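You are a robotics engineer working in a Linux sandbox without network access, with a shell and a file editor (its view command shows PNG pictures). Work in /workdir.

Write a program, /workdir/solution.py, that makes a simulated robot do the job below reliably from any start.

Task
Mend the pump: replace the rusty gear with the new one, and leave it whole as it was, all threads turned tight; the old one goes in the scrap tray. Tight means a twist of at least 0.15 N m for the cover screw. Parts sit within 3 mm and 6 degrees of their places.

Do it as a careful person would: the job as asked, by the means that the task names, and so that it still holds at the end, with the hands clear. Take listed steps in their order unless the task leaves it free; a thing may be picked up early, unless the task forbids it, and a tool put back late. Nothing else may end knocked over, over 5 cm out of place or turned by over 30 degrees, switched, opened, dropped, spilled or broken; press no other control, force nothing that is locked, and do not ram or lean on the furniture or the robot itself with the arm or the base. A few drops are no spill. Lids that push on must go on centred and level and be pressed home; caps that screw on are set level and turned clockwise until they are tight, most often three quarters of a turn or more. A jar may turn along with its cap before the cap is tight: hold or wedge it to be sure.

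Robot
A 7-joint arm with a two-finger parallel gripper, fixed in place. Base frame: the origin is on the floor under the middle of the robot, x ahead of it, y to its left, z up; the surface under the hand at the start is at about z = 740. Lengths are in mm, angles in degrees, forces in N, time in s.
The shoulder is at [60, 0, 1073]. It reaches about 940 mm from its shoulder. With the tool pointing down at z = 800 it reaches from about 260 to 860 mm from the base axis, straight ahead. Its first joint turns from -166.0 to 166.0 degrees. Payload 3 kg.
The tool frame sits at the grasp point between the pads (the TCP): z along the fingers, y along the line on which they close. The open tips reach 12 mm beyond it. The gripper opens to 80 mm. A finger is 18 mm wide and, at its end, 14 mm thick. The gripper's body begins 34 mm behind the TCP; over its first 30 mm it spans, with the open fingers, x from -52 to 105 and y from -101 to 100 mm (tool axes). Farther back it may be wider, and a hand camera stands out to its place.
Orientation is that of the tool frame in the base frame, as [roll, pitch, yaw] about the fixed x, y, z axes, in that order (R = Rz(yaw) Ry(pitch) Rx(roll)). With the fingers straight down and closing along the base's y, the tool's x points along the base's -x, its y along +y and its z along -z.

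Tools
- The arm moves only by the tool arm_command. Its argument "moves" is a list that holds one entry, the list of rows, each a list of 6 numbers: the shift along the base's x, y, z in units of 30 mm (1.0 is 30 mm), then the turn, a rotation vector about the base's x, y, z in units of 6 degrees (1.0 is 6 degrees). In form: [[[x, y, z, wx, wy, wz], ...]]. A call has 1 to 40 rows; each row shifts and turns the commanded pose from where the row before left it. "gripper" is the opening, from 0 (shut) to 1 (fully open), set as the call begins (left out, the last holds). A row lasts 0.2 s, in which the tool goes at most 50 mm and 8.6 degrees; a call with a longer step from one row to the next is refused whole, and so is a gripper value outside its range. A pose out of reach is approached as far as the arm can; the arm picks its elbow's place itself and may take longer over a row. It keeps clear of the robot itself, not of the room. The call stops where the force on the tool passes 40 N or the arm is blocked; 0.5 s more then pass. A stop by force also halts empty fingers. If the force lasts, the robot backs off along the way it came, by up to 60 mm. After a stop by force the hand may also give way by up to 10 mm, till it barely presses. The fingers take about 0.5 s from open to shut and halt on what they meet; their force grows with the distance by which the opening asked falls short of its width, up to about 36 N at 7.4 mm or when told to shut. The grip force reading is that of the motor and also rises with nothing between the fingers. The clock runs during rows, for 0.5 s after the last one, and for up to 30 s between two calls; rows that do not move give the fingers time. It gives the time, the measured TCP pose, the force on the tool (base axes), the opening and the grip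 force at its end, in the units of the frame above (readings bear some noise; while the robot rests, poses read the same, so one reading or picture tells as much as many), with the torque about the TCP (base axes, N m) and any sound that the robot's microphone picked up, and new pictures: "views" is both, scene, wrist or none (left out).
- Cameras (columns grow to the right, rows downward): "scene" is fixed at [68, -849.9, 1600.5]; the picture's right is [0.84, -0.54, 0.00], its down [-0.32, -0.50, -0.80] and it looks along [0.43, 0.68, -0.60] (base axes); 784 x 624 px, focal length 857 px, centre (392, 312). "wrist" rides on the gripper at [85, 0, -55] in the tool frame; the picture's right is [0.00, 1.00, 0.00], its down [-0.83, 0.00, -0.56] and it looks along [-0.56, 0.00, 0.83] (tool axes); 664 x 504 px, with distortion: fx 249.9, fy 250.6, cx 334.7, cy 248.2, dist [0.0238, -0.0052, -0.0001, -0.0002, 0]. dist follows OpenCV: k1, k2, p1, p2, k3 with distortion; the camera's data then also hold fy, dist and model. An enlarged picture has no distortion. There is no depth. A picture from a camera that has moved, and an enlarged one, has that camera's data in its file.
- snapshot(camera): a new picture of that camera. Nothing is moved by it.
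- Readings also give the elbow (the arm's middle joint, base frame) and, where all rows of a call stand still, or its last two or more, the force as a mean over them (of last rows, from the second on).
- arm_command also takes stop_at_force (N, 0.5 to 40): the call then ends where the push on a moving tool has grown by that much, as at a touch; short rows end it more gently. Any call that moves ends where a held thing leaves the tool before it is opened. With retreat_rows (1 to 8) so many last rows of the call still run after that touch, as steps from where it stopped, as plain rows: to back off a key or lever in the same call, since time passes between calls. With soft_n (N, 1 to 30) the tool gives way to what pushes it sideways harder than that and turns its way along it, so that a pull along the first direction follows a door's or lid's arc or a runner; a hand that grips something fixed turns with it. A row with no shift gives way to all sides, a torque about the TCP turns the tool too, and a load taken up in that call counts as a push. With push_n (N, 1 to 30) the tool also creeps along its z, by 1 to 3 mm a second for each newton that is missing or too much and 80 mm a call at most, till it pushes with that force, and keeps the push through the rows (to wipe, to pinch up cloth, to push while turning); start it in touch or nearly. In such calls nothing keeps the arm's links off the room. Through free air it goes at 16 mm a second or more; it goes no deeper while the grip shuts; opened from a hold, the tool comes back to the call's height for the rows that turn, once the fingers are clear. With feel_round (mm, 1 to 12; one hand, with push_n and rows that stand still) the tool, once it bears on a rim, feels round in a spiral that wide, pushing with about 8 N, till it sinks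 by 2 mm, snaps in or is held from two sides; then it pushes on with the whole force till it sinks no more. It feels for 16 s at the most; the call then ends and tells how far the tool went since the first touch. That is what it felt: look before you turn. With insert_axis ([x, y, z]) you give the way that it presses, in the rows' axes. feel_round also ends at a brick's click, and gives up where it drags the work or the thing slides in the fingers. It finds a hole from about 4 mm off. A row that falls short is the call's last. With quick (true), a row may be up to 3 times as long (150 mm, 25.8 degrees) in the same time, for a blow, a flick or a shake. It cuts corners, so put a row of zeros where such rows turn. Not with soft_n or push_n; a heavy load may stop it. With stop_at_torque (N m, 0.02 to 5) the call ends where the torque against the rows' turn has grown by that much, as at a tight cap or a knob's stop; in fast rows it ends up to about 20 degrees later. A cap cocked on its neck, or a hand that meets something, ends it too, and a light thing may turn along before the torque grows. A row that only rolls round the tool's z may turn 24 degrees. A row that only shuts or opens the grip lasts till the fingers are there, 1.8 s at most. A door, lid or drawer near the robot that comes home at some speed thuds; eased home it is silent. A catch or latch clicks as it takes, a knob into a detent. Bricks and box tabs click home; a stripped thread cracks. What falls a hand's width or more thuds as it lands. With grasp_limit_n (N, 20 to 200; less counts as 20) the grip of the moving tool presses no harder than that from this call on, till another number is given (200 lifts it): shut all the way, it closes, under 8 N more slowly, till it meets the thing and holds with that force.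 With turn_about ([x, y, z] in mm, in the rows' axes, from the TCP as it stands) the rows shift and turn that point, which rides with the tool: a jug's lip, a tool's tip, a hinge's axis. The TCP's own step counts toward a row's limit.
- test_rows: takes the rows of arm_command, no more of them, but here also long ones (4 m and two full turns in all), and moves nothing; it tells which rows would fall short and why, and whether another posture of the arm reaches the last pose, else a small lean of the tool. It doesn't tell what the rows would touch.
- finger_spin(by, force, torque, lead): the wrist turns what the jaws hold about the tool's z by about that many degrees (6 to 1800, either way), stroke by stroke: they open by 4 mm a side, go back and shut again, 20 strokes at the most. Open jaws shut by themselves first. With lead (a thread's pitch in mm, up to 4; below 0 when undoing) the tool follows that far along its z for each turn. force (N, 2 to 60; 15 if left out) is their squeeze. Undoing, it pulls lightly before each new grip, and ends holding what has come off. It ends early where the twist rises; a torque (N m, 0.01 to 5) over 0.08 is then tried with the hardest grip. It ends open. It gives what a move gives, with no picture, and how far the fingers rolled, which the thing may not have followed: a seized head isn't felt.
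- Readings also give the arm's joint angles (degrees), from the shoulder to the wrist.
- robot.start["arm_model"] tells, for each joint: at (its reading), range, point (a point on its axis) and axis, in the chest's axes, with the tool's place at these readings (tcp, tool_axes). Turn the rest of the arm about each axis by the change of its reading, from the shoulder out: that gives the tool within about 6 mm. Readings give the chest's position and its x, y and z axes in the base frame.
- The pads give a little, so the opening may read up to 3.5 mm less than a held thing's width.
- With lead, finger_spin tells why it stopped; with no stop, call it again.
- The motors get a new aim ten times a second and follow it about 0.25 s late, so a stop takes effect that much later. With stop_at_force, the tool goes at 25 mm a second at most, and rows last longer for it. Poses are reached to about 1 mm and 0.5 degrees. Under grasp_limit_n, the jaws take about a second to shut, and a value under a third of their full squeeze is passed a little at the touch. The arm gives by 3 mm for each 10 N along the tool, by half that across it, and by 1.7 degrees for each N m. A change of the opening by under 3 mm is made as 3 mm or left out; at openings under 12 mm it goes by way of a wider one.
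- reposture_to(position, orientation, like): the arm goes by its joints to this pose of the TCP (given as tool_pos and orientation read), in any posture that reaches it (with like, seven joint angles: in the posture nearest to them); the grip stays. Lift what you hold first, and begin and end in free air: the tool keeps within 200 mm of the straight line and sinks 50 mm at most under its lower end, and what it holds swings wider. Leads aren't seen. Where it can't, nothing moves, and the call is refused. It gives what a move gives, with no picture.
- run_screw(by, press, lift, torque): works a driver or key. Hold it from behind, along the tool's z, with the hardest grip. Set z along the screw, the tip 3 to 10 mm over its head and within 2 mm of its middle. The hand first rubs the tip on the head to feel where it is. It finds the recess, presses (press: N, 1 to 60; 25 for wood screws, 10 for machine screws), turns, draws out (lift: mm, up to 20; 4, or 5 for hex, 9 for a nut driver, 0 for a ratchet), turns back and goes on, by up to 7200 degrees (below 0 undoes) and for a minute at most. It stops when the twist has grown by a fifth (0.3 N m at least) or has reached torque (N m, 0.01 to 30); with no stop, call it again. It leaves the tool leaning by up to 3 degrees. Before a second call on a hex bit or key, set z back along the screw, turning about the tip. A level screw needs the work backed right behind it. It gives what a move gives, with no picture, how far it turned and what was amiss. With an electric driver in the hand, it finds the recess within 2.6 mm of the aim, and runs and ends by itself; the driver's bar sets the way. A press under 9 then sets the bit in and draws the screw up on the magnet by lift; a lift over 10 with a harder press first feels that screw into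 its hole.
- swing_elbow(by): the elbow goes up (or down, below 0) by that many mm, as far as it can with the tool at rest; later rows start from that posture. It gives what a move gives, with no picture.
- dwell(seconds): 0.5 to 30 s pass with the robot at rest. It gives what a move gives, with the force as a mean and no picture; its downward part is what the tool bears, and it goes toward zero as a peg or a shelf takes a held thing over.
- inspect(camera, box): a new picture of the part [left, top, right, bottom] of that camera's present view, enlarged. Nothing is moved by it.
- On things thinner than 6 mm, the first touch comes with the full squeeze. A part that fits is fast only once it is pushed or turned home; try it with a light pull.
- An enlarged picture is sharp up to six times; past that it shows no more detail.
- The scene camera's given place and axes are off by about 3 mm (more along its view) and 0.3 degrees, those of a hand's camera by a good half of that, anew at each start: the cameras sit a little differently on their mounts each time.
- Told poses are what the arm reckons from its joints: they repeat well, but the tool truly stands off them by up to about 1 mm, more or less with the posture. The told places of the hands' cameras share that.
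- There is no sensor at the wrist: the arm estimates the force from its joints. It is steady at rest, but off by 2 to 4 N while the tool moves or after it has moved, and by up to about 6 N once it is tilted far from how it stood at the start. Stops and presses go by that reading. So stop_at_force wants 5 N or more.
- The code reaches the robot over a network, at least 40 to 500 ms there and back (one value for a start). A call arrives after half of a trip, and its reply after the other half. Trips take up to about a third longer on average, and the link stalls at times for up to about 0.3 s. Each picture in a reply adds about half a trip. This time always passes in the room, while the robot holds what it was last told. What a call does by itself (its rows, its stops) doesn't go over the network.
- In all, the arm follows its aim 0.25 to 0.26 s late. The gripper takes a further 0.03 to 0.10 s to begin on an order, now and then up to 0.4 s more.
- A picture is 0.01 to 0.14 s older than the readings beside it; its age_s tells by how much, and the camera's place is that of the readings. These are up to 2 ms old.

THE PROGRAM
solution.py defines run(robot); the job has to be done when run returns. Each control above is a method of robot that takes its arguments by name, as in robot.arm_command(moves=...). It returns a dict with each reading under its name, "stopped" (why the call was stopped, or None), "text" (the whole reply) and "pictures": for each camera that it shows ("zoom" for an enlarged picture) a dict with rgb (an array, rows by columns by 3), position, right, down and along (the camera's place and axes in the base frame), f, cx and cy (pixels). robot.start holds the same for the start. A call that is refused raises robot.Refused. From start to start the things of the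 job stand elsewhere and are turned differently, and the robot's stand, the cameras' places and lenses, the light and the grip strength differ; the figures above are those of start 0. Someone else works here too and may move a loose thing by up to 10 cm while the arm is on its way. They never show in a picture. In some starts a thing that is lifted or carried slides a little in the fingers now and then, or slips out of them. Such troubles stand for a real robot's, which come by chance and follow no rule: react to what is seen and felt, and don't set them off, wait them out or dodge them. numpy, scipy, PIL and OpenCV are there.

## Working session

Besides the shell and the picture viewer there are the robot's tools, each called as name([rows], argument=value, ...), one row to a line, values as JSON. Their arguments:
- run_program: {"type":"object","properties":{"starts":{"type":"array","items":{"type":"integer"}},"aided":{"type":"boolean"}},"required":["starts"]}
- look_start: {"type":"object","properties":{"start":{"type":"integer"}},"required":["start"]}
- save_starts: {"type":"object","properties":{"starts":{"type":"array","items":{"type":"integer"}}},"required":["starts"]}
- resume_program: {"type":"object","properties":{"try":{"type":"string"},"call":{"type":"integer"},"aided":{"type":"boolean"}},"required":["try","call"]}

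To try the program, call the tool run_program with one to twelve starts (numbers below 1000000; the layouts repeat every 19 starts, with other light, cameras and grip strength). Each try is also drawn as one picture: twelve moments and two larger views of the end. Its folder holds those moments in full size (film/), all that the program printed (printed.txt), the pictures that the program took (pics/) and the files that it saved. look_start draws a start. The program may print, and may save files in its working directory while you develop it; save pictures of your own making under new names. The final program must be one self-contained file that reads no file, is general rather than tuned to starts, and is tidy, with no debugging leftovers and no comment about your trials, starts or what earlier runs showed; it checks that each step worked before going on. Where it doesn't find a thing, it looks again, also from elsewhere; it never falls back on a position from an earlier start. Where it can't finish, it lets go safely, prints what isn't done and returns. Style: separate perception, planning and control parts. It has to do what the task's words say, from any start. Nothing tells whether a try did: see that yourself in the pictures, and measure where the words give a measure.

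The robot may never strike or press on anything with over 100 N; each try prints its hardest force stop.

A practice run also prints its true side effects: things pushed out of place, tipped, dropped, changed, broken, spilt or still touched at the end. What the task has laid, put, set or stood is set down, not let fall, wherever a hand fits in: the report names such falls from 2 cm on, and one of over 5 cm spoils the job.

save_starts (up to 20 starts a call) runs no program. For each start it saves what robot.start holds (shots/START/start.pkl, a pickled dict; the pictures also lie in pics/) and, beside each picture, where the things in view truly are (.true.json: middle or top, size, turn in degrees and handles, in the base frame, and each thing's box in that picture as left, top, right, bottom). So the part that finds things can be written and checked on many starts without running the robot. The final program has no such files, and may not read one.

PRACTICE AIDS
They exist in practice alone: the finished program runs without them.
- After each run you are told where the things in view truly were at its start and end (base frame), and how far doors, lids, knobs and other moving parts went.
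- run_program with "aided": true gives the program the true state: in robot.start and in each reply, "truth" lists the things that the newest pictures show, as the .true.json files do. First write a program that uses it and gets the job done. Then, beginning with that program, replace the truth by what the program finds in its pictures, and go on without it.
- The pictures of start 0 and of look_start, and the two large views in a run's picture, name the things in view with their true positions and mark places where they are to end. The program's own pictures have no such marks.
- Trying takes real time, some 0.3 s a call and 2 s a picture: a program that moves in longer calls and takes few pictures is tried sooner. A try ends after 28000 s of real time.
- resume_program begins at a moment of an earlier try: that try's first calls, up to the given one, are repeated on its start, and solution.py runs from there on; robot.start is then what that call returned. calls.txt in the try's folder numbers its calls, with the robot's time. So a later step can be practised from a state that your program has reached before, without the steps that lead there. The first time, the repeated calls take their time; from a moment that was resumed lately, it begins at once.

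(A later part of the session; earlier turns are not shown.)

View /tmp/m0.png

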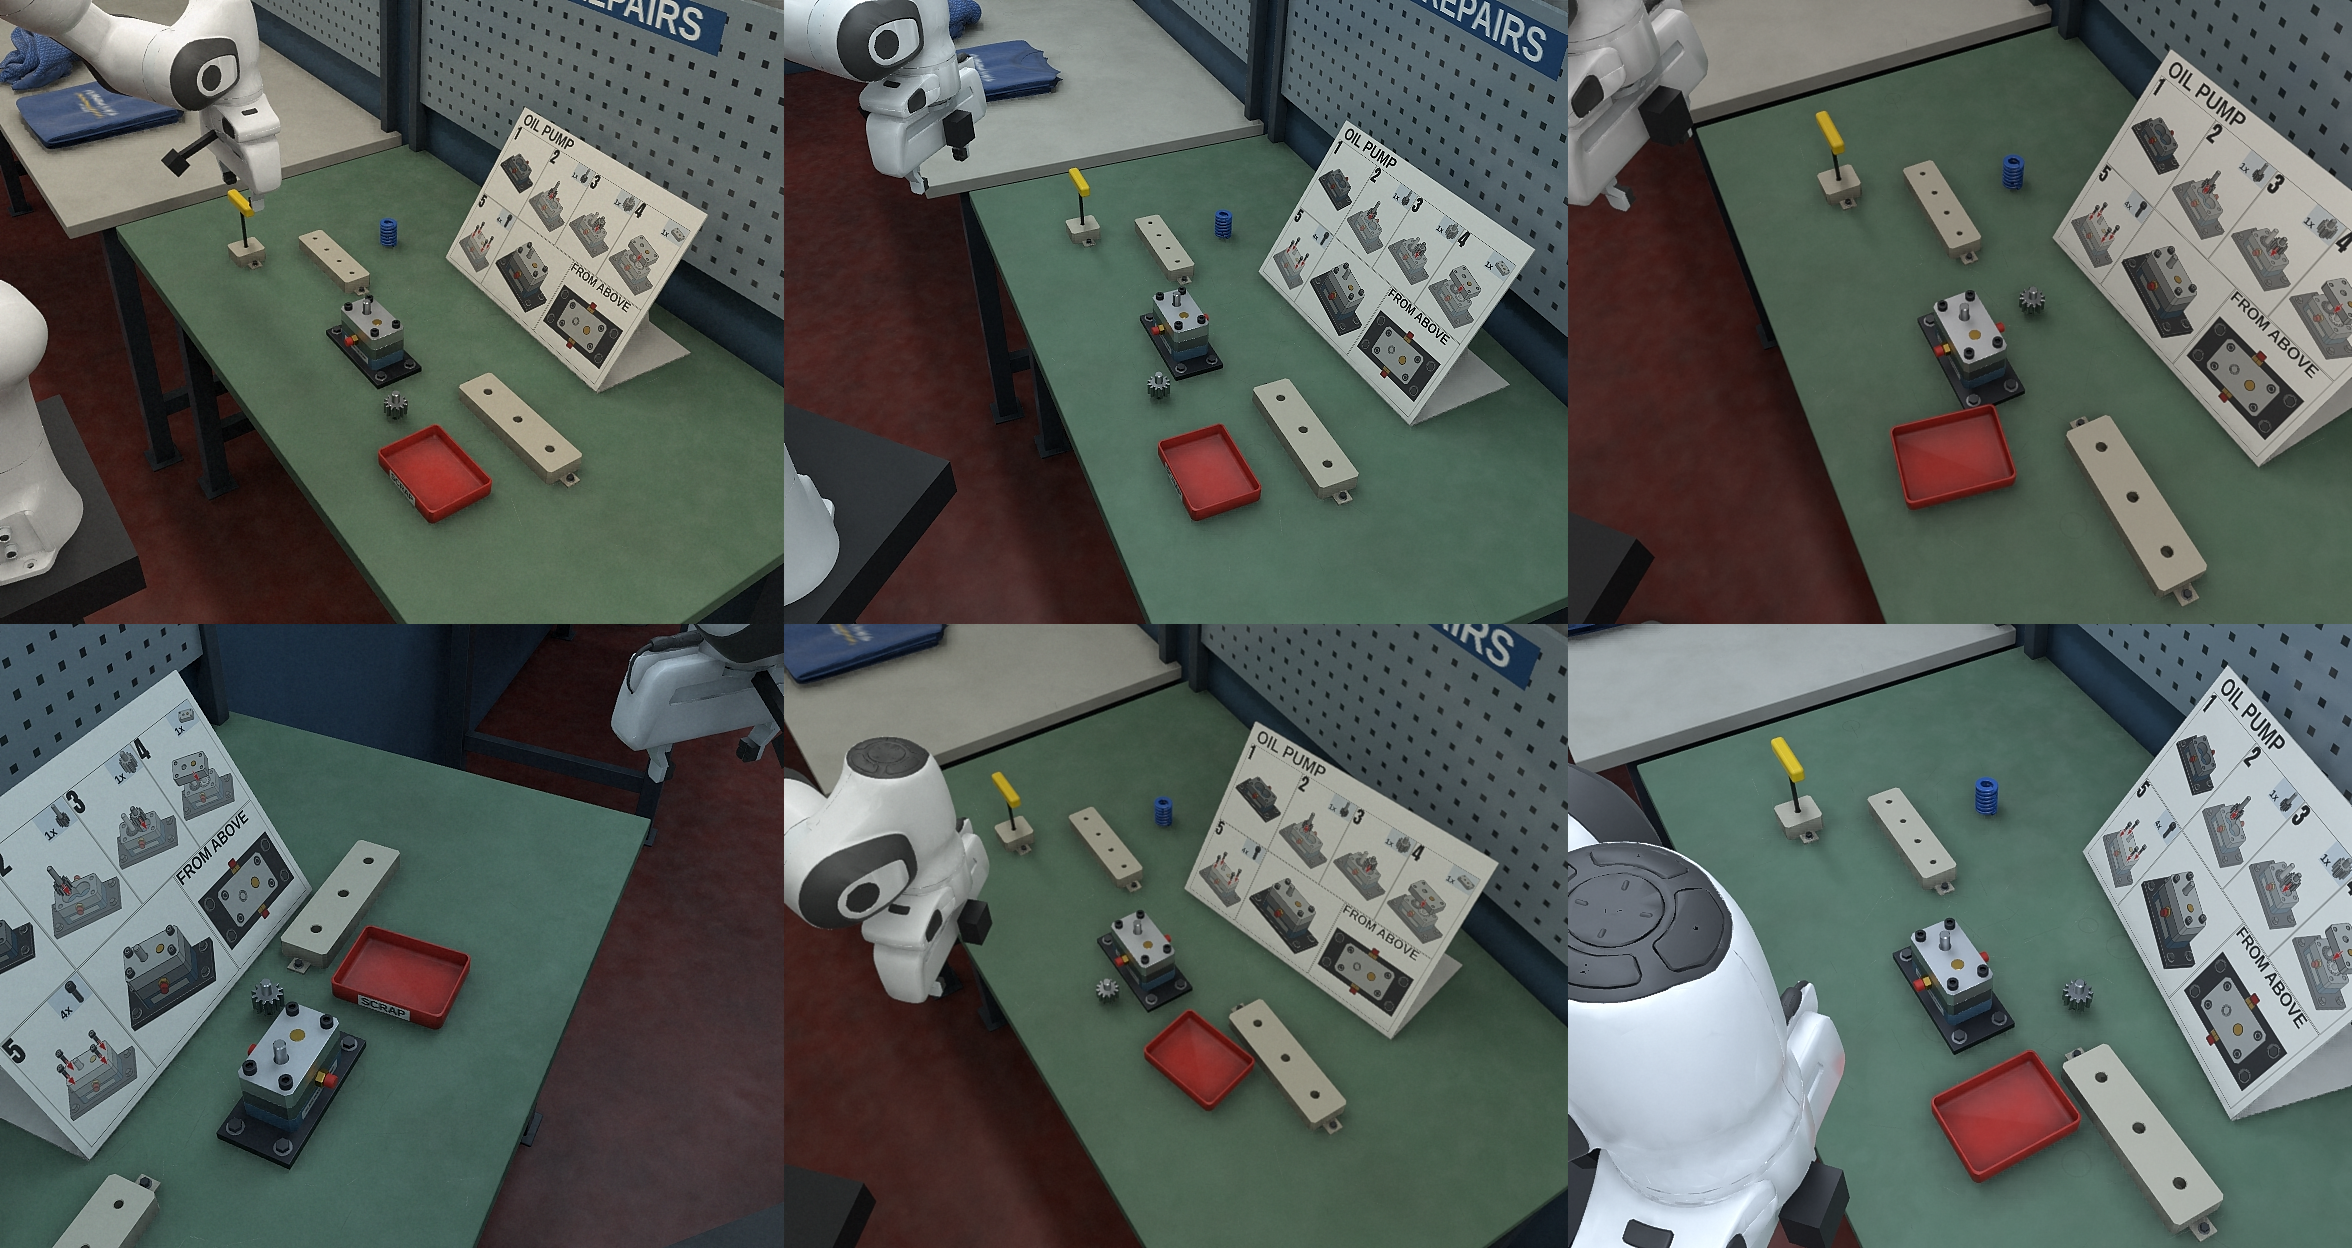

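View /tmp/m1.png

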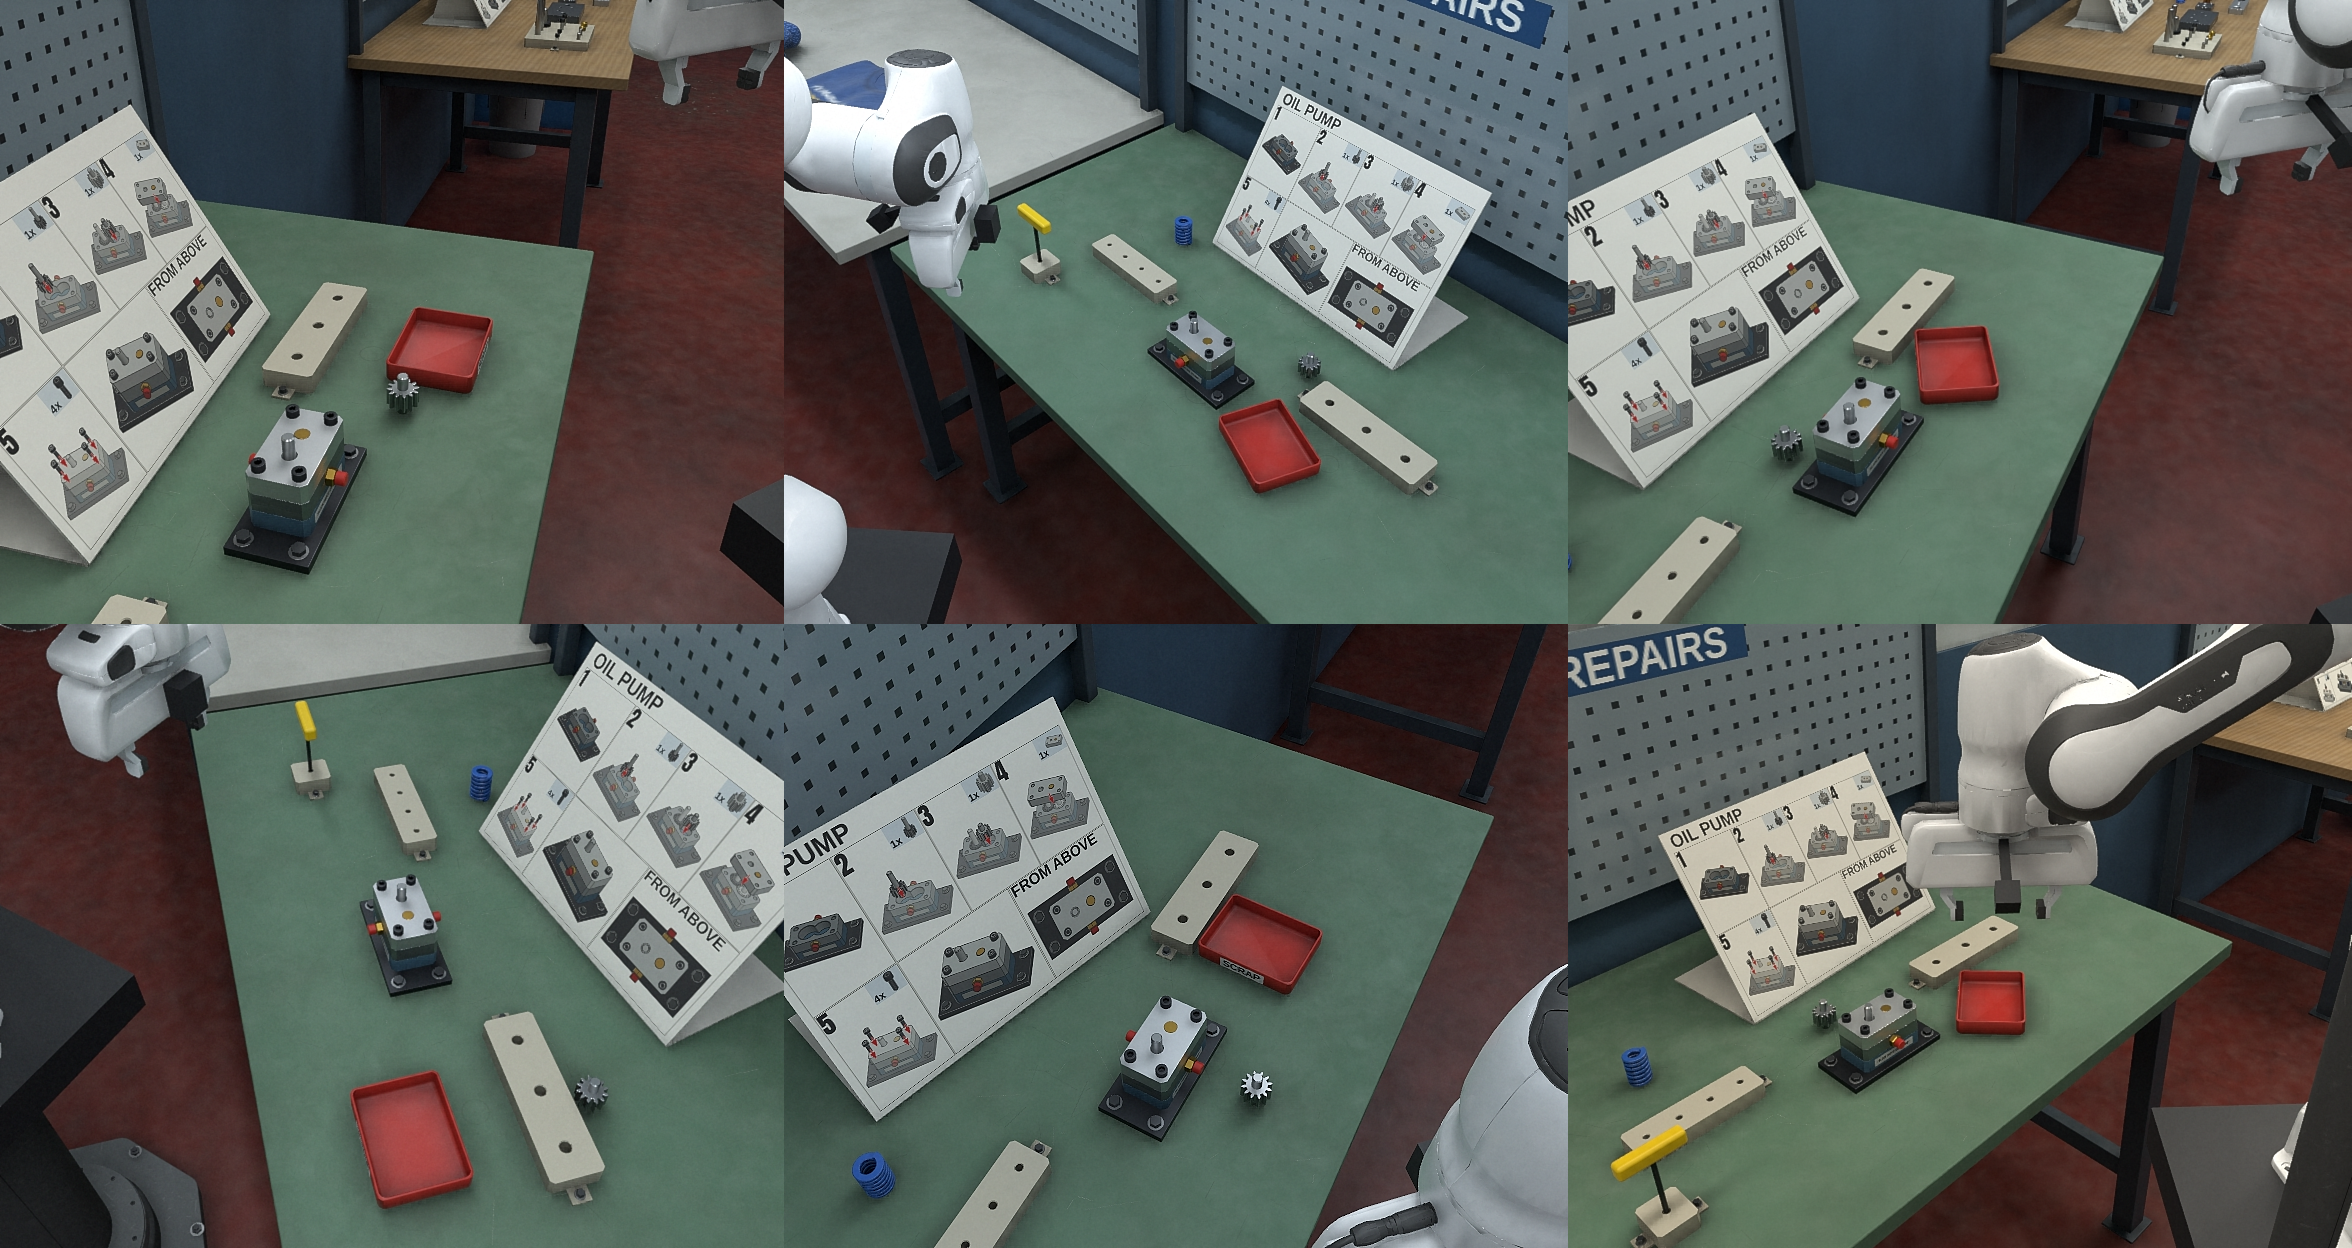

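View /tmp/m2.png

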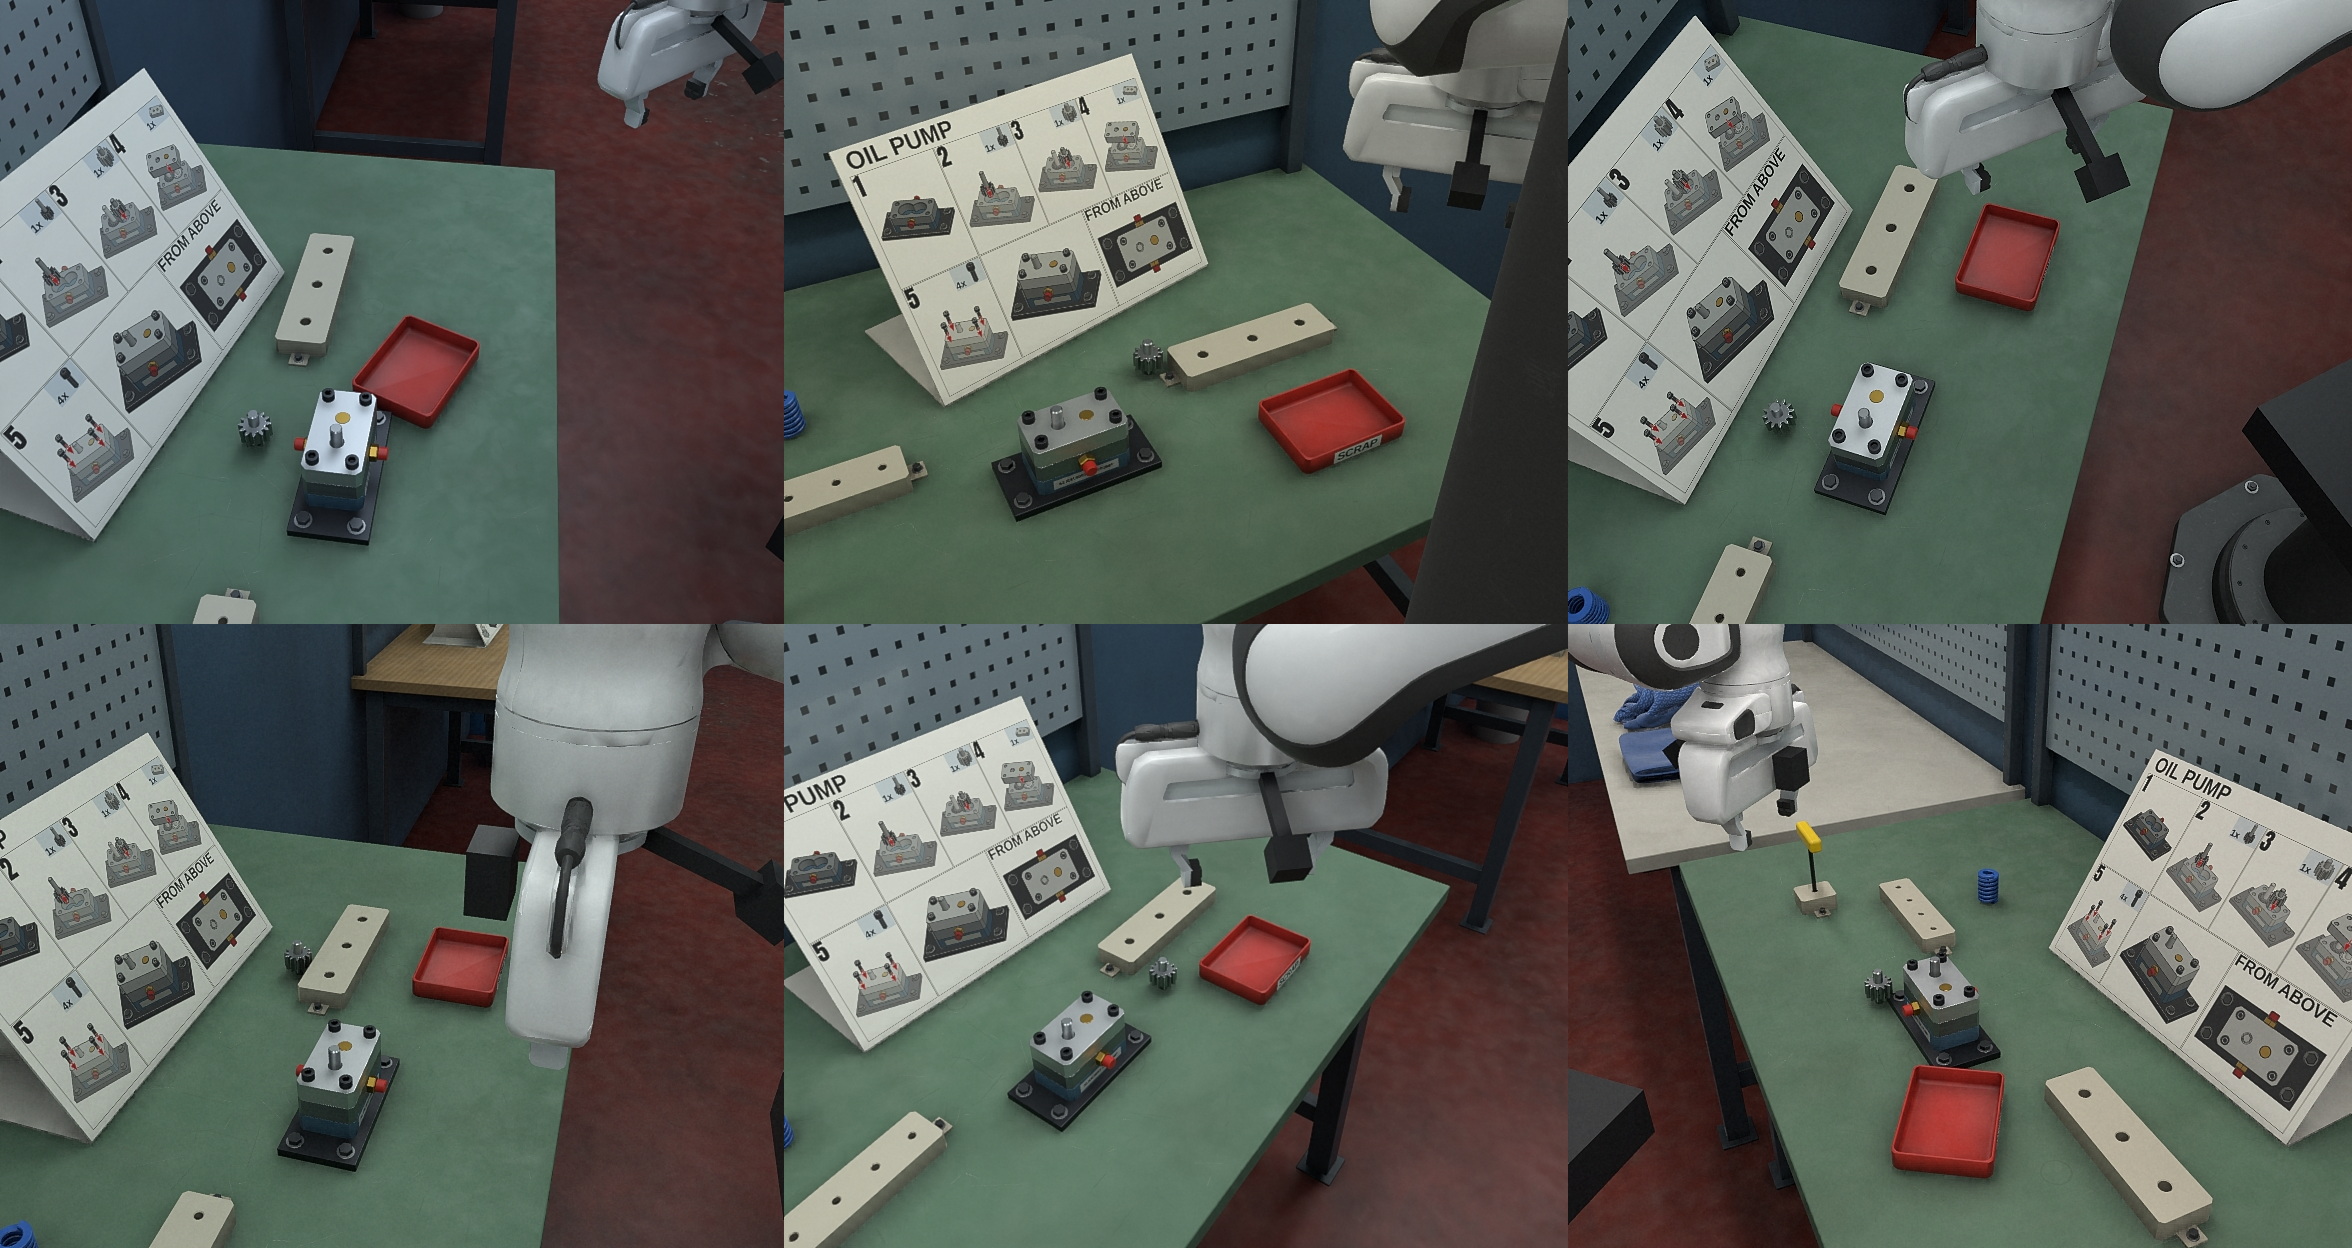

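```bash
cd /workdir; cat > base.py <<'EOF'
import numpy as np, cv2, pickle
from scipy.spatial.transform import Rotation as Rot
def pose(r):
    return np.array(r['tool_pos'],float), Rot.from_euler('xyz',r['orientation'],degrees=True)
def down(yaw):
    return Rot.from_euler('z',yaw,degrees=True)*Rot.from_euler('xyz',[180,0,180],degrees=True)
class Arm:
    def __init__(s,robot):
        s.robot=robot; s.last=robot.start
        s.p,s.R=pose(robot.start)
    def go(s,p=None,R=None,step=45,turn=8,n=None,hold=0,**kw):
        p=s.p if p is None else np.array(p,float); R=s.R if R is None else R
        d=p-s.p; w=(R*s.R.inv()).as_rotvec(degrees=True)
        n=n or max(1,int(np.ceil(np.linalg.norm(d)/step)),int(np.ceil(np.linalg.norm(w)/turn)))
        rows=[list(d/n/30)+list(w/n/6)]*n+[[0.]*6]*hold
        r=s.robot.arm_command(moves=[rows],**kw)
        s.last=r
        if r['stopped']: s.p,s.R=pose(r)
        else: s.p,s.R=p,R
        return r
EOF
cat base.py > solution.py; cat >> solution.py <<'EOF'
def run(robot):
    a=Arm(robot)
    print(robot.start.get('truth'))
    r=robot.inspect(camera='scene',box=[440,100,720,400]); print(r['text']); print({k:v for k,v in r['pictures']['zoom'].items() if k!='rgb'}, r['pictures']['zoom']['rgb'].shape)
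    r=a.go([608,50,900],down(0),views='wrist'); print(r['text'])
    r=robot.inspect(camera='wrist',box=[232,150,432,330]); print(r['text']);print({k:v for k,v in r['pictures']['zoom'].items() if k!='rgb'}, r['pictures']['zoom']['rgb'].shape)
    r=a.go([540,50,860],Rot.from_euler('y',-30,degrees=True)*down(0),views='wrist'); print(r['text'])
    r=robot.inspect(camera='wrist',box=[232,150,432,330])
    r=a.go([620,50,1000],Rot.from_euler('y',-35,degrees=True)*down(0),views='wrist'); print(r['text'])
    r=robot.inspect(camera='wrist',box=[150,100,350,300])
    r=robot.inspect(camera='wrist',box=[320,100,520,300])
    r=a.go([558,410,930],down(0),views='wrist'); print(r['text'])
    r=robot.inspect(camera='wrist',box=[232,120,432,330])
    r=a.go([650,240,860],down(0),views='wrist'); print(r['text'])
    r=robot.inspect(camera='wrist',box=[182,120,482,330])
    r=a.go([559,-94,860],down(0),views='wrist'); print(r['text'])
    r=robot.inspect(camera='wrist',box=[280,180,390,290])
    r=a.go([650,-200,880],down(0),views='wrist'); print(r['text'])
EOF
```

```text
(no output)
```

run_program(starts=[0], aided=true)

```text
start 0: the program ran to its end; ended at 17 s after 15 calls; force stops 0; side effects: none; picture: runs/002_start0/film.png
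truly, at the start (base frame, mm): drive gear middle [608.0, 65.0, 795.0], turned -90.0 degrees; new gear middle [559.0, -94.0, 764.0], turned 97.0 degrees; pump cover middle [608.0, 50.0, 800.0], turned -90.0 degrees; cover screw middle [589.0, 89.0, 801.0], turned -90.0 degrees; cover screw middle [627.0, 89.0, 801.0], turned -90.0 degrees; cover screw middle [589.0, 11.0, 801.0], turned -90.0 degrees; cover screw middle [627.0, 11.0, 801.0], turned -90.0 degrees; pump scrap top [538.0, -220.0, 744.0], turned -90.0 degrees; yellow hex key middle [558.0, 410.0, 805.0], turned -90.0 degrees; die spring middle [803.0, 310.0, 765.0], turned -84.0 degrees
truly, at the end (base frame, mm): drive gear middle [608.0, 65.0, 795.0], turned -90.0 degrees; new gear middle [559.0, -94.0, 764.0], turned 97.0 degrees; pump cover middle [608.0, 50.0, 800.0], turned -90.0 degrees; cover screw middle [589.0, 89.0, 801.0], turned -90.0 degrees; cover screw middle [627.0, 89.0, 801.0], turned -90.0 degrees; cover screw middle [589.0, 11.0, 801.0], turned -90.0 degrees; cover screw middle [627.0, 11.0, 801.0], turned -90.0 degrees; pump scrap top [538.0, -220.0, 744.0], turned -90.0 degrees; scrap tray middle [538.0, -220.0, 752.0], turned -90.0 degrees; leaflet middle [945.0, -8.0, 873.0], turned -93.0 degrees
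.0, 179.9]
ft_force: [-0.4, 0.2, 1.3]
wrist_torque: [-0.08, -0.05, 0.05]
finger_gap: 80.0
grasp_force: 0.0
joint angles: [29.9, 15.0, -23.9, 156.0, -5.8, -19.7, 14.4]
elbow: [211.0, 48.3, 1359.2]
joints allow a turn about the tool's z of: [170.0, -280.0]
chest position: [0.1, -0.1, 1073.0]
chest axes: [[1.0, 0.0, -0.0001], [0.0, 1.0, 0.0], [0.0001, 0.0, 1.0]]
time_s: 5.4
tool_pos: [620.2, 50.1, 1000.0]
orientation: [179.9, 34.7, -179.9]
ft_force: [-0.7, -0.4, -0.8]
wrist_torque: [-0.08, -0.38, 0.25]
finger_gap: 80.0
grasp_force: 0.1
joint angles: [88.0, 3.7, -82.3, 144.6, 0.5, 0.3, 6.2]
elbow: [142.9, 29.0, 1388.0]
joints allow a turn about the tool's z of: [170.0, -230.0]
chest position: [0.1, -0.1, 1073.0]
chest axes: [[1.0, 0.0, 0.0], [0.0, 1.0, 0.0], [0.0, 0.0, 1.0]]
time_s: 9.1
tool_pos: [558.9, 409.4, 930.2]
orientation: [-179.9, 0.1, 179.9]
ft_force: [-1.5, -0.5, -0.2]
wrist_torque: [-0.06, -0.08, -0.02]
finger_gap: 80.0
grasp_force: 0.0
joint angles: [78.0, 33.9, -43.9, 103.4, 28.2, 54.3, 22.1]
elbow: [163.0, 209.0, 1302.0]
joints allow a turn about the tool's z of: [110.0, -250.0]
chest position: [0.1, -0.1, 1073.0]
chest axes: [[1.0, 0.0, 0.0], [0.0, 1.0, 0.0], [0.0, 0.0, 1.0]]
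time_s: 11.1
tool_pos: [651.3, 238.9, 860.1]
orientation: [-180.0, 0.0, -180.0]
ft_force: [-1.3, 0.1, 0.3]
wrist_torque: [-0.12, -0.09, -0.11]
finger_gap: 80.0
grasp_force: 0.2
joint angles: [59.5, 39.9, -41.2, 105.7, 34.8, 47.8, 0.6]
elbow: [233.9, 187.9, 1275.1]
joints allow a turn about the tool's z of: [130.0, -260.0]
chest position: [0.2, -0.1, 1073.0]
chest axes: [[1.0, -0.0002, -0.0001], [0.0002, 1.0, -0.0001], [0.0001, 0.0001, 1.0]]
time_s: 14.3
tool_pos: [559.1, -93.9, 859.7]
orientation: [180.0, -0.1, 180.0]
ft_force: [-1.2, -0.1, 0.4]
wrist_torque: [-0.01, -0.08, -0.12]
finger_gap: 80.0
grasp_force: 0.1
joint angles: [43.1, 23.7, -51.3, 134.3, 33.0, 35.1, -33.8]
elbow: [231.0, 71.9, 1342.1]
joints allow a turn about the tool's z of: [170.0, -190.0]
chest position: [0.1, -0.1, 1073.0]
chest axes: [[1.0, 0.0, 0.0], [0.0, 1.0, 0.0], [0.0, 0.0, 1.0]]
time_s: 16.8
tool_pos: [650.3, -200.0, 881.3]
orientation: [180.0, -0.1, 180.0]
ft_force: [0.6, 0.2, -1.2]
wrist_torque: [-0.09, 0.1, -0.08]
finger_gap: 80.0
grasp_force: 0.0
joint angles: [24.0, 37.4, -46.5, 109.1, 35.6, 49.1, -41.2]
elbow: [301.1, 42.0, 1288.9]
joints allow a turn about the tool's z of: [170.0, -220.0]
chest position: [0.1, -0.1, 1073.0]
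chest axes: [[1.0, 0.0, 0.0], [0.0, 1.0, 0.0], [0.0, 0.0, 1.0]]
```

```bash
cd /workdir/runs/002_start0; ls . pics film; head -c 3500 printed.txt; cat calls.txt | cut -c1-200; cat pics/*zoom.json | head -c 1500
```

```text
.:
calls.txt
film
film.png
pics
printed.txt
solution.py

film:
00_0s.png
01_0s.png
02_5s.png
03_5s.png
04_5s.png
05_11s.png
06_11s.png
07_17s.png
08_17s.png
09_17s.png
10_17s.png
11_17s.png

pics:
000_scene.json
000_scene.png
000_wrist.json
000_wrist.png
001_zoom.json
001_zoom.png
002_wrist.json
002_wrist.png
003_zoom.json
003_zoom.png
004_wrist.json
004_wrist.png
005_zoom.json
005_zoom.png
006_wrist.json
006_wrist.png
008_zoom.json
008_zoom.png
009_zoom.json
009_zoom.png
010_wrist.json
010_wrist.png
011_zoom.json
011_zoom.png
012_wrist.json
012_wrist.png
014_zoom.json
014_zoom.png
015_wrist.json
015_wrist.png
016_zoom.json
016_zoom.png
017_wrist.json
017_wrist.png
[{'name': 'drive gear', 'centre': [608.0, 65.0, 795.0], 'size': [35.0, 35.0, 74.0], 'yaw': -90.0, 'tilt': 0, 'foot_top_z': [758.0, 832.0]}, {'name': 'new gear', 'centre': [559.0, -94.0, 764.0], 'size': [35.0, 35.0, 48.0], 'yaw': 97.0, 'tilt': 0, 'foot_top_z': [740.0, 788.0]}, {'name': 'pump cover', 'centre': [608.0, 50.0, 800.0], 'size': [100.0, 58.0, 21.0], 'yaw': -90.0, 'tilt': 0, 'foot_top_z': [790.0, 811.0]}, {'name': 'cover screw', 'centre': [589.0, 89.0, 801.0], 'size': [13.0, 13.0, 33.0], 'yaw': -90.0, 'tilt': 0, 'foot_top_z': [785.0, 818.0]}, {'name': 'cover screw', 'centre': [627.0, 89.0, 801.0], 'size': [13.0, 13.0, 33.0], 'yaw': -90.0, 'tilt': 0, 'foot_top_z': [785.0, 818.0]}, {'name': 'cover screw', 'centre': [589.0, 11.0, 801.0], 'size': [13.0, 13.0, 33.0], 'yaw': -90.0, 'tilt': 0, 'foot_top_z': [785.0, 818.0]}, {'name': 'cover screw', 'centre': [627.0, 11.0, 801.0], 'size': [13.0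, 13.0, 33.0], 'yaw': -90.0, 'tilt': 0, 'foot_top_z': [785.0, 818.0]}, {'name': 'pump scrap', 'top': [538.0, -220.0, 744.0], 'size': [124.0, 94.0], 'yaw': -90.0}, {'name': 'yellow hex key', 'centre': [558.0, 410.0, 805.0], 'size': [80.0, 18.0, 118.0], 'yaw': -90.0, 'tilt': 0, 'foot_top_z': [746.0, 864.0]}, {'name': 'die spring', 'centre': [803.0, 310.0, 765.0], 'size': [32.0, 32.0, 50.0], 'yaw': -84.0, 'tilt': 0, 'foot_top_z': [740.0, 790.0]}]
2.08 times; it has an f, cx and cy of its own
{'position': array([  68. , -849.9, 1600.5]), 'right': array([ 0.844 , -0.5364,  0.    ]), 'down': array([-0.3204, -0.5042, -0.8019]), 'along': array([ 0.4301,  0.6768, -0.5974]), 'f': 1783.0, 'cx': 1.0, 'cy': 441.0, 'age_s': 0.073} (624, 784, 3)
time_s: 1.8
tool_pos: [608.1, 50.1, 899.7]
orientation: [179.8, -0.1, -179.9]
ft_force: [-1.3, 0.2, 0.9]
wrist_torque: [-0.09, -0.08, 0.16]
finger_gap: 80.0
grasp_force: 0.1
joint angles: [11.0, 14.9, -5.8, 127.0, 2.7, 38.4, 3.2]
elbow: [219.1, 22.0, 1357.0]
joints allow a turn about the tool's z of: [120.0, -220.0]
chest position: [-0.0, -0.1, 1073.0]
chest axes: [[1.0, -0.0001, 0.0001], [0.0001, 1.0, 0.0], [-0.0001, 0.0, 1.0]]
2.82 times; it has an f, cx and cy of its own
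{'position': array([522.1,  49.3, 954.6]), 'right': array([-3.e-04,  1.e+00, -7.e-04]), 'down': array([8.266e-01, 7.000e-04, 5.628e-01]), 'along': array([ 5.628e-01, -4.000e-04, -8.266e-01]), 'f': 704.5, 'cx': 339.3, 'cy': 275.0, 'age_s': 0.046} (504, 664, 3)
time_s: 3.5
tool_pos: [540.5, 50.1, 860.6]
orientation: [179.9, 30.0, 179.9]
ft_force: [-0.4, 0.2, 1.3]
wrist_torque: [-0.08, -0.05, 0.05]
finger_gap: 80.0
grasp_force: 0.0
joint angles: [29.9, 15.0, -23.9, 156.0, -5.8, -19.7, 14.4]
elbow: [211.0, 48.3, 1359.2]
joints allow a turn about the tool's z of: [170.0, -280.0]
chest position: [0.1, -0.1, 1073.0]
chest axes: [[1.0, 0.0, -0.0001], [0.0, 1.0, 0.0], [0.0001, 0.0, 1.0]]
time_s: 5.4
tool_pos: [620.2, 50.1, 1000.0]
orientation: [179.9, 34.7, -179.9]
ft_force: [-0.7, -0.4, -0.8]
wrist_torque: [-0.08, -0.38, 0.25]
finger_gap: 80.0
grasp_force: 0.1
joint angles: [88.0, 3.7, -82.3, 144.6, 0.5, 0.3, 6.2]
elbow: [142.9, 29.0, 1388.0]
joints allow a turn about the tool's z of: [170.0, -230.0]
chest position: [0.1, -0.1, 1073.0]
chest axes: [[1.0, 0.0, 0.0], [0.0, 1.0, 0.0], [0.0, 0.0, 1.0]]
time_s: 9.1
tool_pos: [558.9, 409.4, 930.2]
orientation: [-179.9, 0.1, 179.9]
ft_force: [-1.5, -0.5, -0.2]
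wrist_torque: [-0.06, -0.08, -0.02]
finger_gap: 80.0
grasp_force: 0.0
joint angles: [78.0, 33.9, -43.9, 103.4, 28.2, 54.3, 22.1]
elbow: [163.0, 209.0, 1302.0]
1 0.1 s inspect
2 1.8 s arm_command
3 2.0 s inspect
4 3.5 s arm_command
5 3.8 s inspect
6 5.4 s arm_command
7 5.6 s inspect
8 5.8 s inspect
9 9.1 s arm_command
10 9.3 s inspect
11 11.1 s arm_command
12 11.3 s inspect
13 14.3 s arm_command
14 14.5 s inspect
15 16.8 s arm_command
{"position": [68.0, -849.9, 1600.5], "right": [0.844, -0.5364, 0.0], "down": [-0.3204, -0.5042, -0.8019], "along": [0.4301, 0.6768, -0.5974], "f": 1783.0, "cx": 1.0, "cy": 441.0, "age_s": 0.073}{"position": [522.1, 49.3, 954.6], "right": [-0.0003, 1.0, -0.0007], "down": [0.8266, 0.0007, 0.5628], "along": [0.5628, -0.0004, -0.8266], "f": 704.5, "cx": 339.3, "cy": 275.0, "age_s": 0.046}{"position": [437.8, 49.0, 866.2], "right": [-0.0005, 1.0, -0.0005], "down": [0.4357, 0.0007, 0.9001], "along": [0.9001, 0.0002, -0.4357], "f": 704.5, "cx": 339.3, "cy": 275.0, "age_s": 0.028}{"position": [518.0, 49.1, 996.6], "right": [-0.002, 1.0, 0.0004], "down": [0.3576, 0.0004, 0.9338], "along": [0.9338, 0.002, -0.3576], "f": 635.8, "cx": 544.6, "cy": 372.9, "age_s": 0.041}{"position": [518.3, 49.1, 996.7], "right": [-0.0025, 1.0, 0.0003], "down": [0.3569, 0.0006, 0.9341], "along": [0.9341, 0.0025, -0.3569], "f": 635.8, "cx": 117.6, "cy": 372.9, "age_s": 0.052}{"position": [473.1, 409.3, 985.0], "right": [0.001, 1.0, -0.0038], "down": [0.8254, 0.0013, 0.5646], "along": [0.5646, -0.0037, -0.8254], "f": 604.9, "cx": 338.4, "cy": 307.4, "age_s": 0.044}{"position": [565.2, 238.3, 915.4], "right": [-0.0008, 1.0, -0.0012], "down": [0.8273, 0.0012, 0.5618], "along": [0.5618, -0.0005, -0.8273], "f": 557.6, "cx": 337.6, "cy": 303.1, "age_s": 0.05}{"position": [473.4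, -94.8, 914.8], "right": [-0.0005, 1.0, -0.0018], "down": [0.8273, 0.0014, 0.5618], "along": [0.5618, -0.0012, -0.8273], "f": 1151.4, "c
```

```bash
cd /workdir; cat > mont.py <<'EOF'
import sys
from PIL import Image, ImageDraw
def mont(files,out,cols=3,scale=1.0,rot=False):
    ims=[Image.open(f).convert('RGB') for f in files]
    if rot: ims=[i.rotate(180) for i in ims]
    w=int(max(i.width for i in ims)*scale); h=int(max(i.height for i in ims)*scale)
    rows=(len(ims)+cols-1)//cols
    W=Image.new('RGB',(w*cols,h*rows))
    for k,(i,f) in enumerate(zip(ims,files)):
        if scale!=1: i=i.resize((int(i.width*scale),int(i.height*scale)),Image.LANCZOS)
        ImageDraw.Draw(i).text((3,3),f[-40:],fill=(255,255,0))
        W.paste(i,((k%cols)*w,(k//cols)*h))
    W.save(out)
if __name__=='__main__':
    a=sys.argv[1:]; cols=int(a[0]); scale=float(a[1]); rot=a[2]=='r'
    mont(a[3:],'/tmp/m.png',cols,scale,rot)
EOF
cd runs/002_start0/pics; python3 ../../../mont.py 3 1 r 003_zoom.png 005_zoom.png 008_zoom.png 009_zoom.png 011_zoom.png 014_zoom.png 016_zoom.png 017_wrist.png 002_wrist.png
```

```text
(no output)
```

View /tmp/m.png

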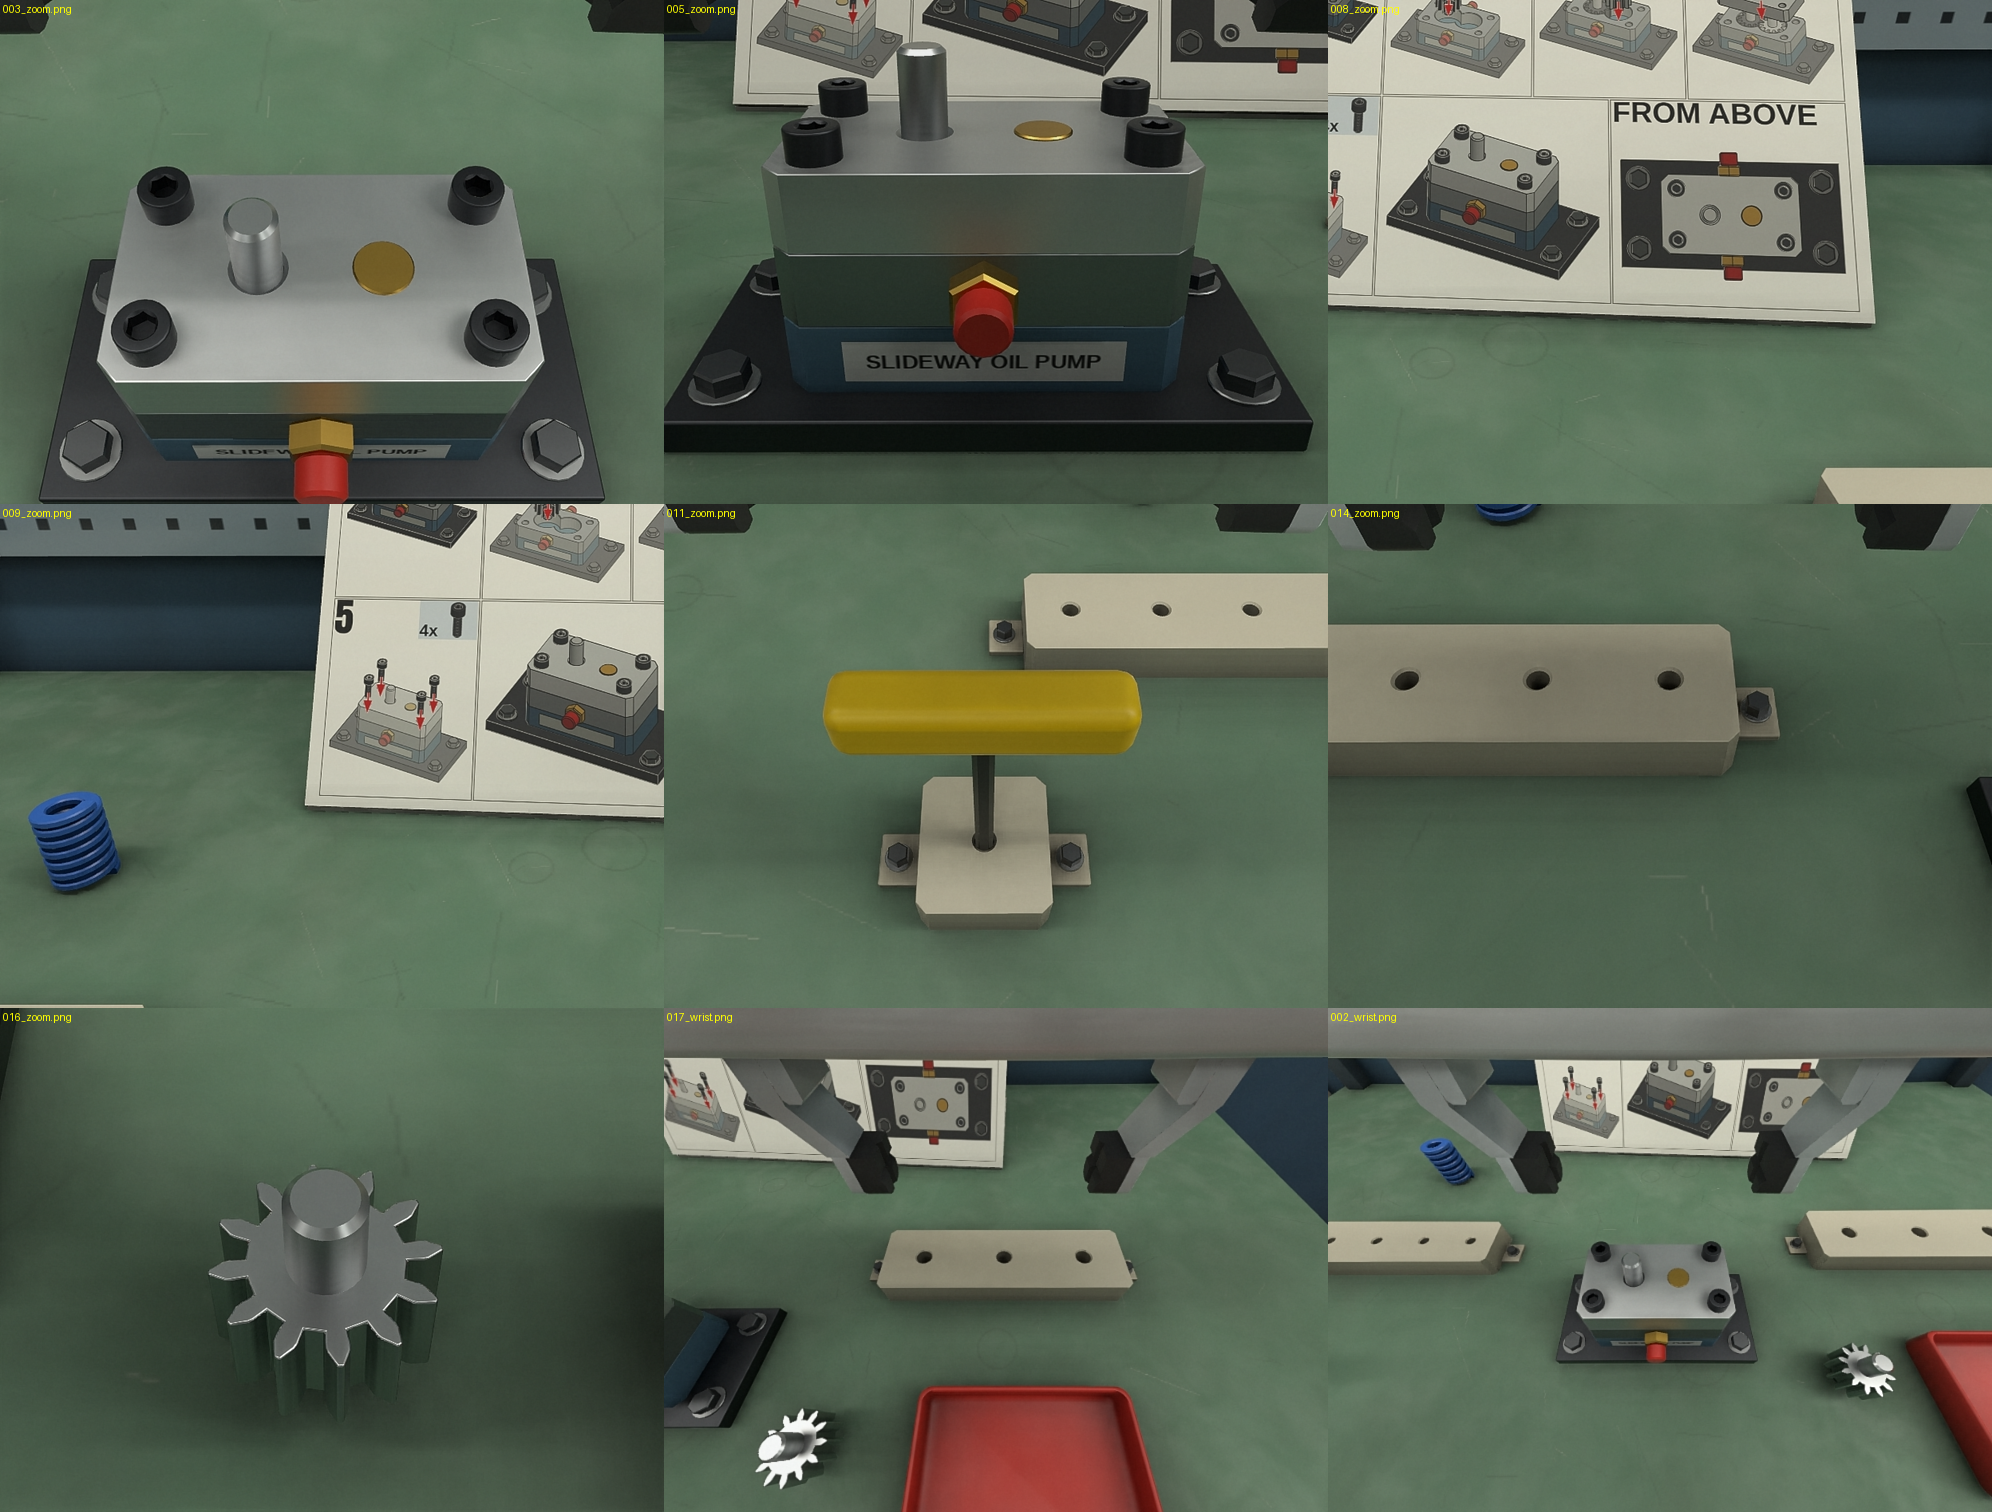

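```bash
cd /workdir; cat >> base.py <<'EOF'
def show(tag,r):
    t=r['text'].split('\n')
    extra=[l for l in t if not l.startswith(('time_s','tool_pos','orientation','ft_force','wrist_torque','finger_gap','grasp_force','joint','elbow','chest'))]
    print(tag,'t',r.get('time_s'),'p',r.get('tool_pos'),'o',r.get('orientation'),'F',r.get('ft_force'),'T',r.get('wrist_torque'),'gap',r.get('finger_gap'),'gf',r.get('grasp_force'),'STOP',r.get('stopped'),'|',' / '.join(extra))
def truth(r,*names):
    for x in r.get('truth',[]):
        if not names or any(n in x['name'] for n in names): print('    ',x['name'],x.get('centre',x.get('top')),x['yaw'],x.get('tilt'),x.get('foot_top_z'),x['size'])
EOF
cat base.py > solution.py; cat >> solution.py <<'EOF'
def run(robot):
    a=Arm(robot)
    r=a.go([589,11,860],down(0),gripper=0.3,views='wrist'); show('above',r)
    r=robot.inspect(camera='wrist',box=[260,290,410,410])
    r=a.go([589,11,823.5],stop_at_force=8,views='wrist'); show('down',r)
    r=robot.inspect(camera='wrist',box=[260,270,410,390])
    r=robot.finger_spin(by=-360,force=60,lead=-1.25); show('spin',r); print(r.keys())
    r=robot.snapshot(camera='wrist'); truth(r,'screw')
    r=robot.inspect(camera='wrist',box=[260,270,410,390])
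    r=robot.finger_spin(by=-360,force=60,lead=-1.25,torque=0.5); show('spin',r)
    r=robot.snapshot(camera='wrist'); truth(r,'screw')
    r=robot.inspect(camera='wrist',box=[260,270,410,390])
EOF
```

```text
(no output)
```

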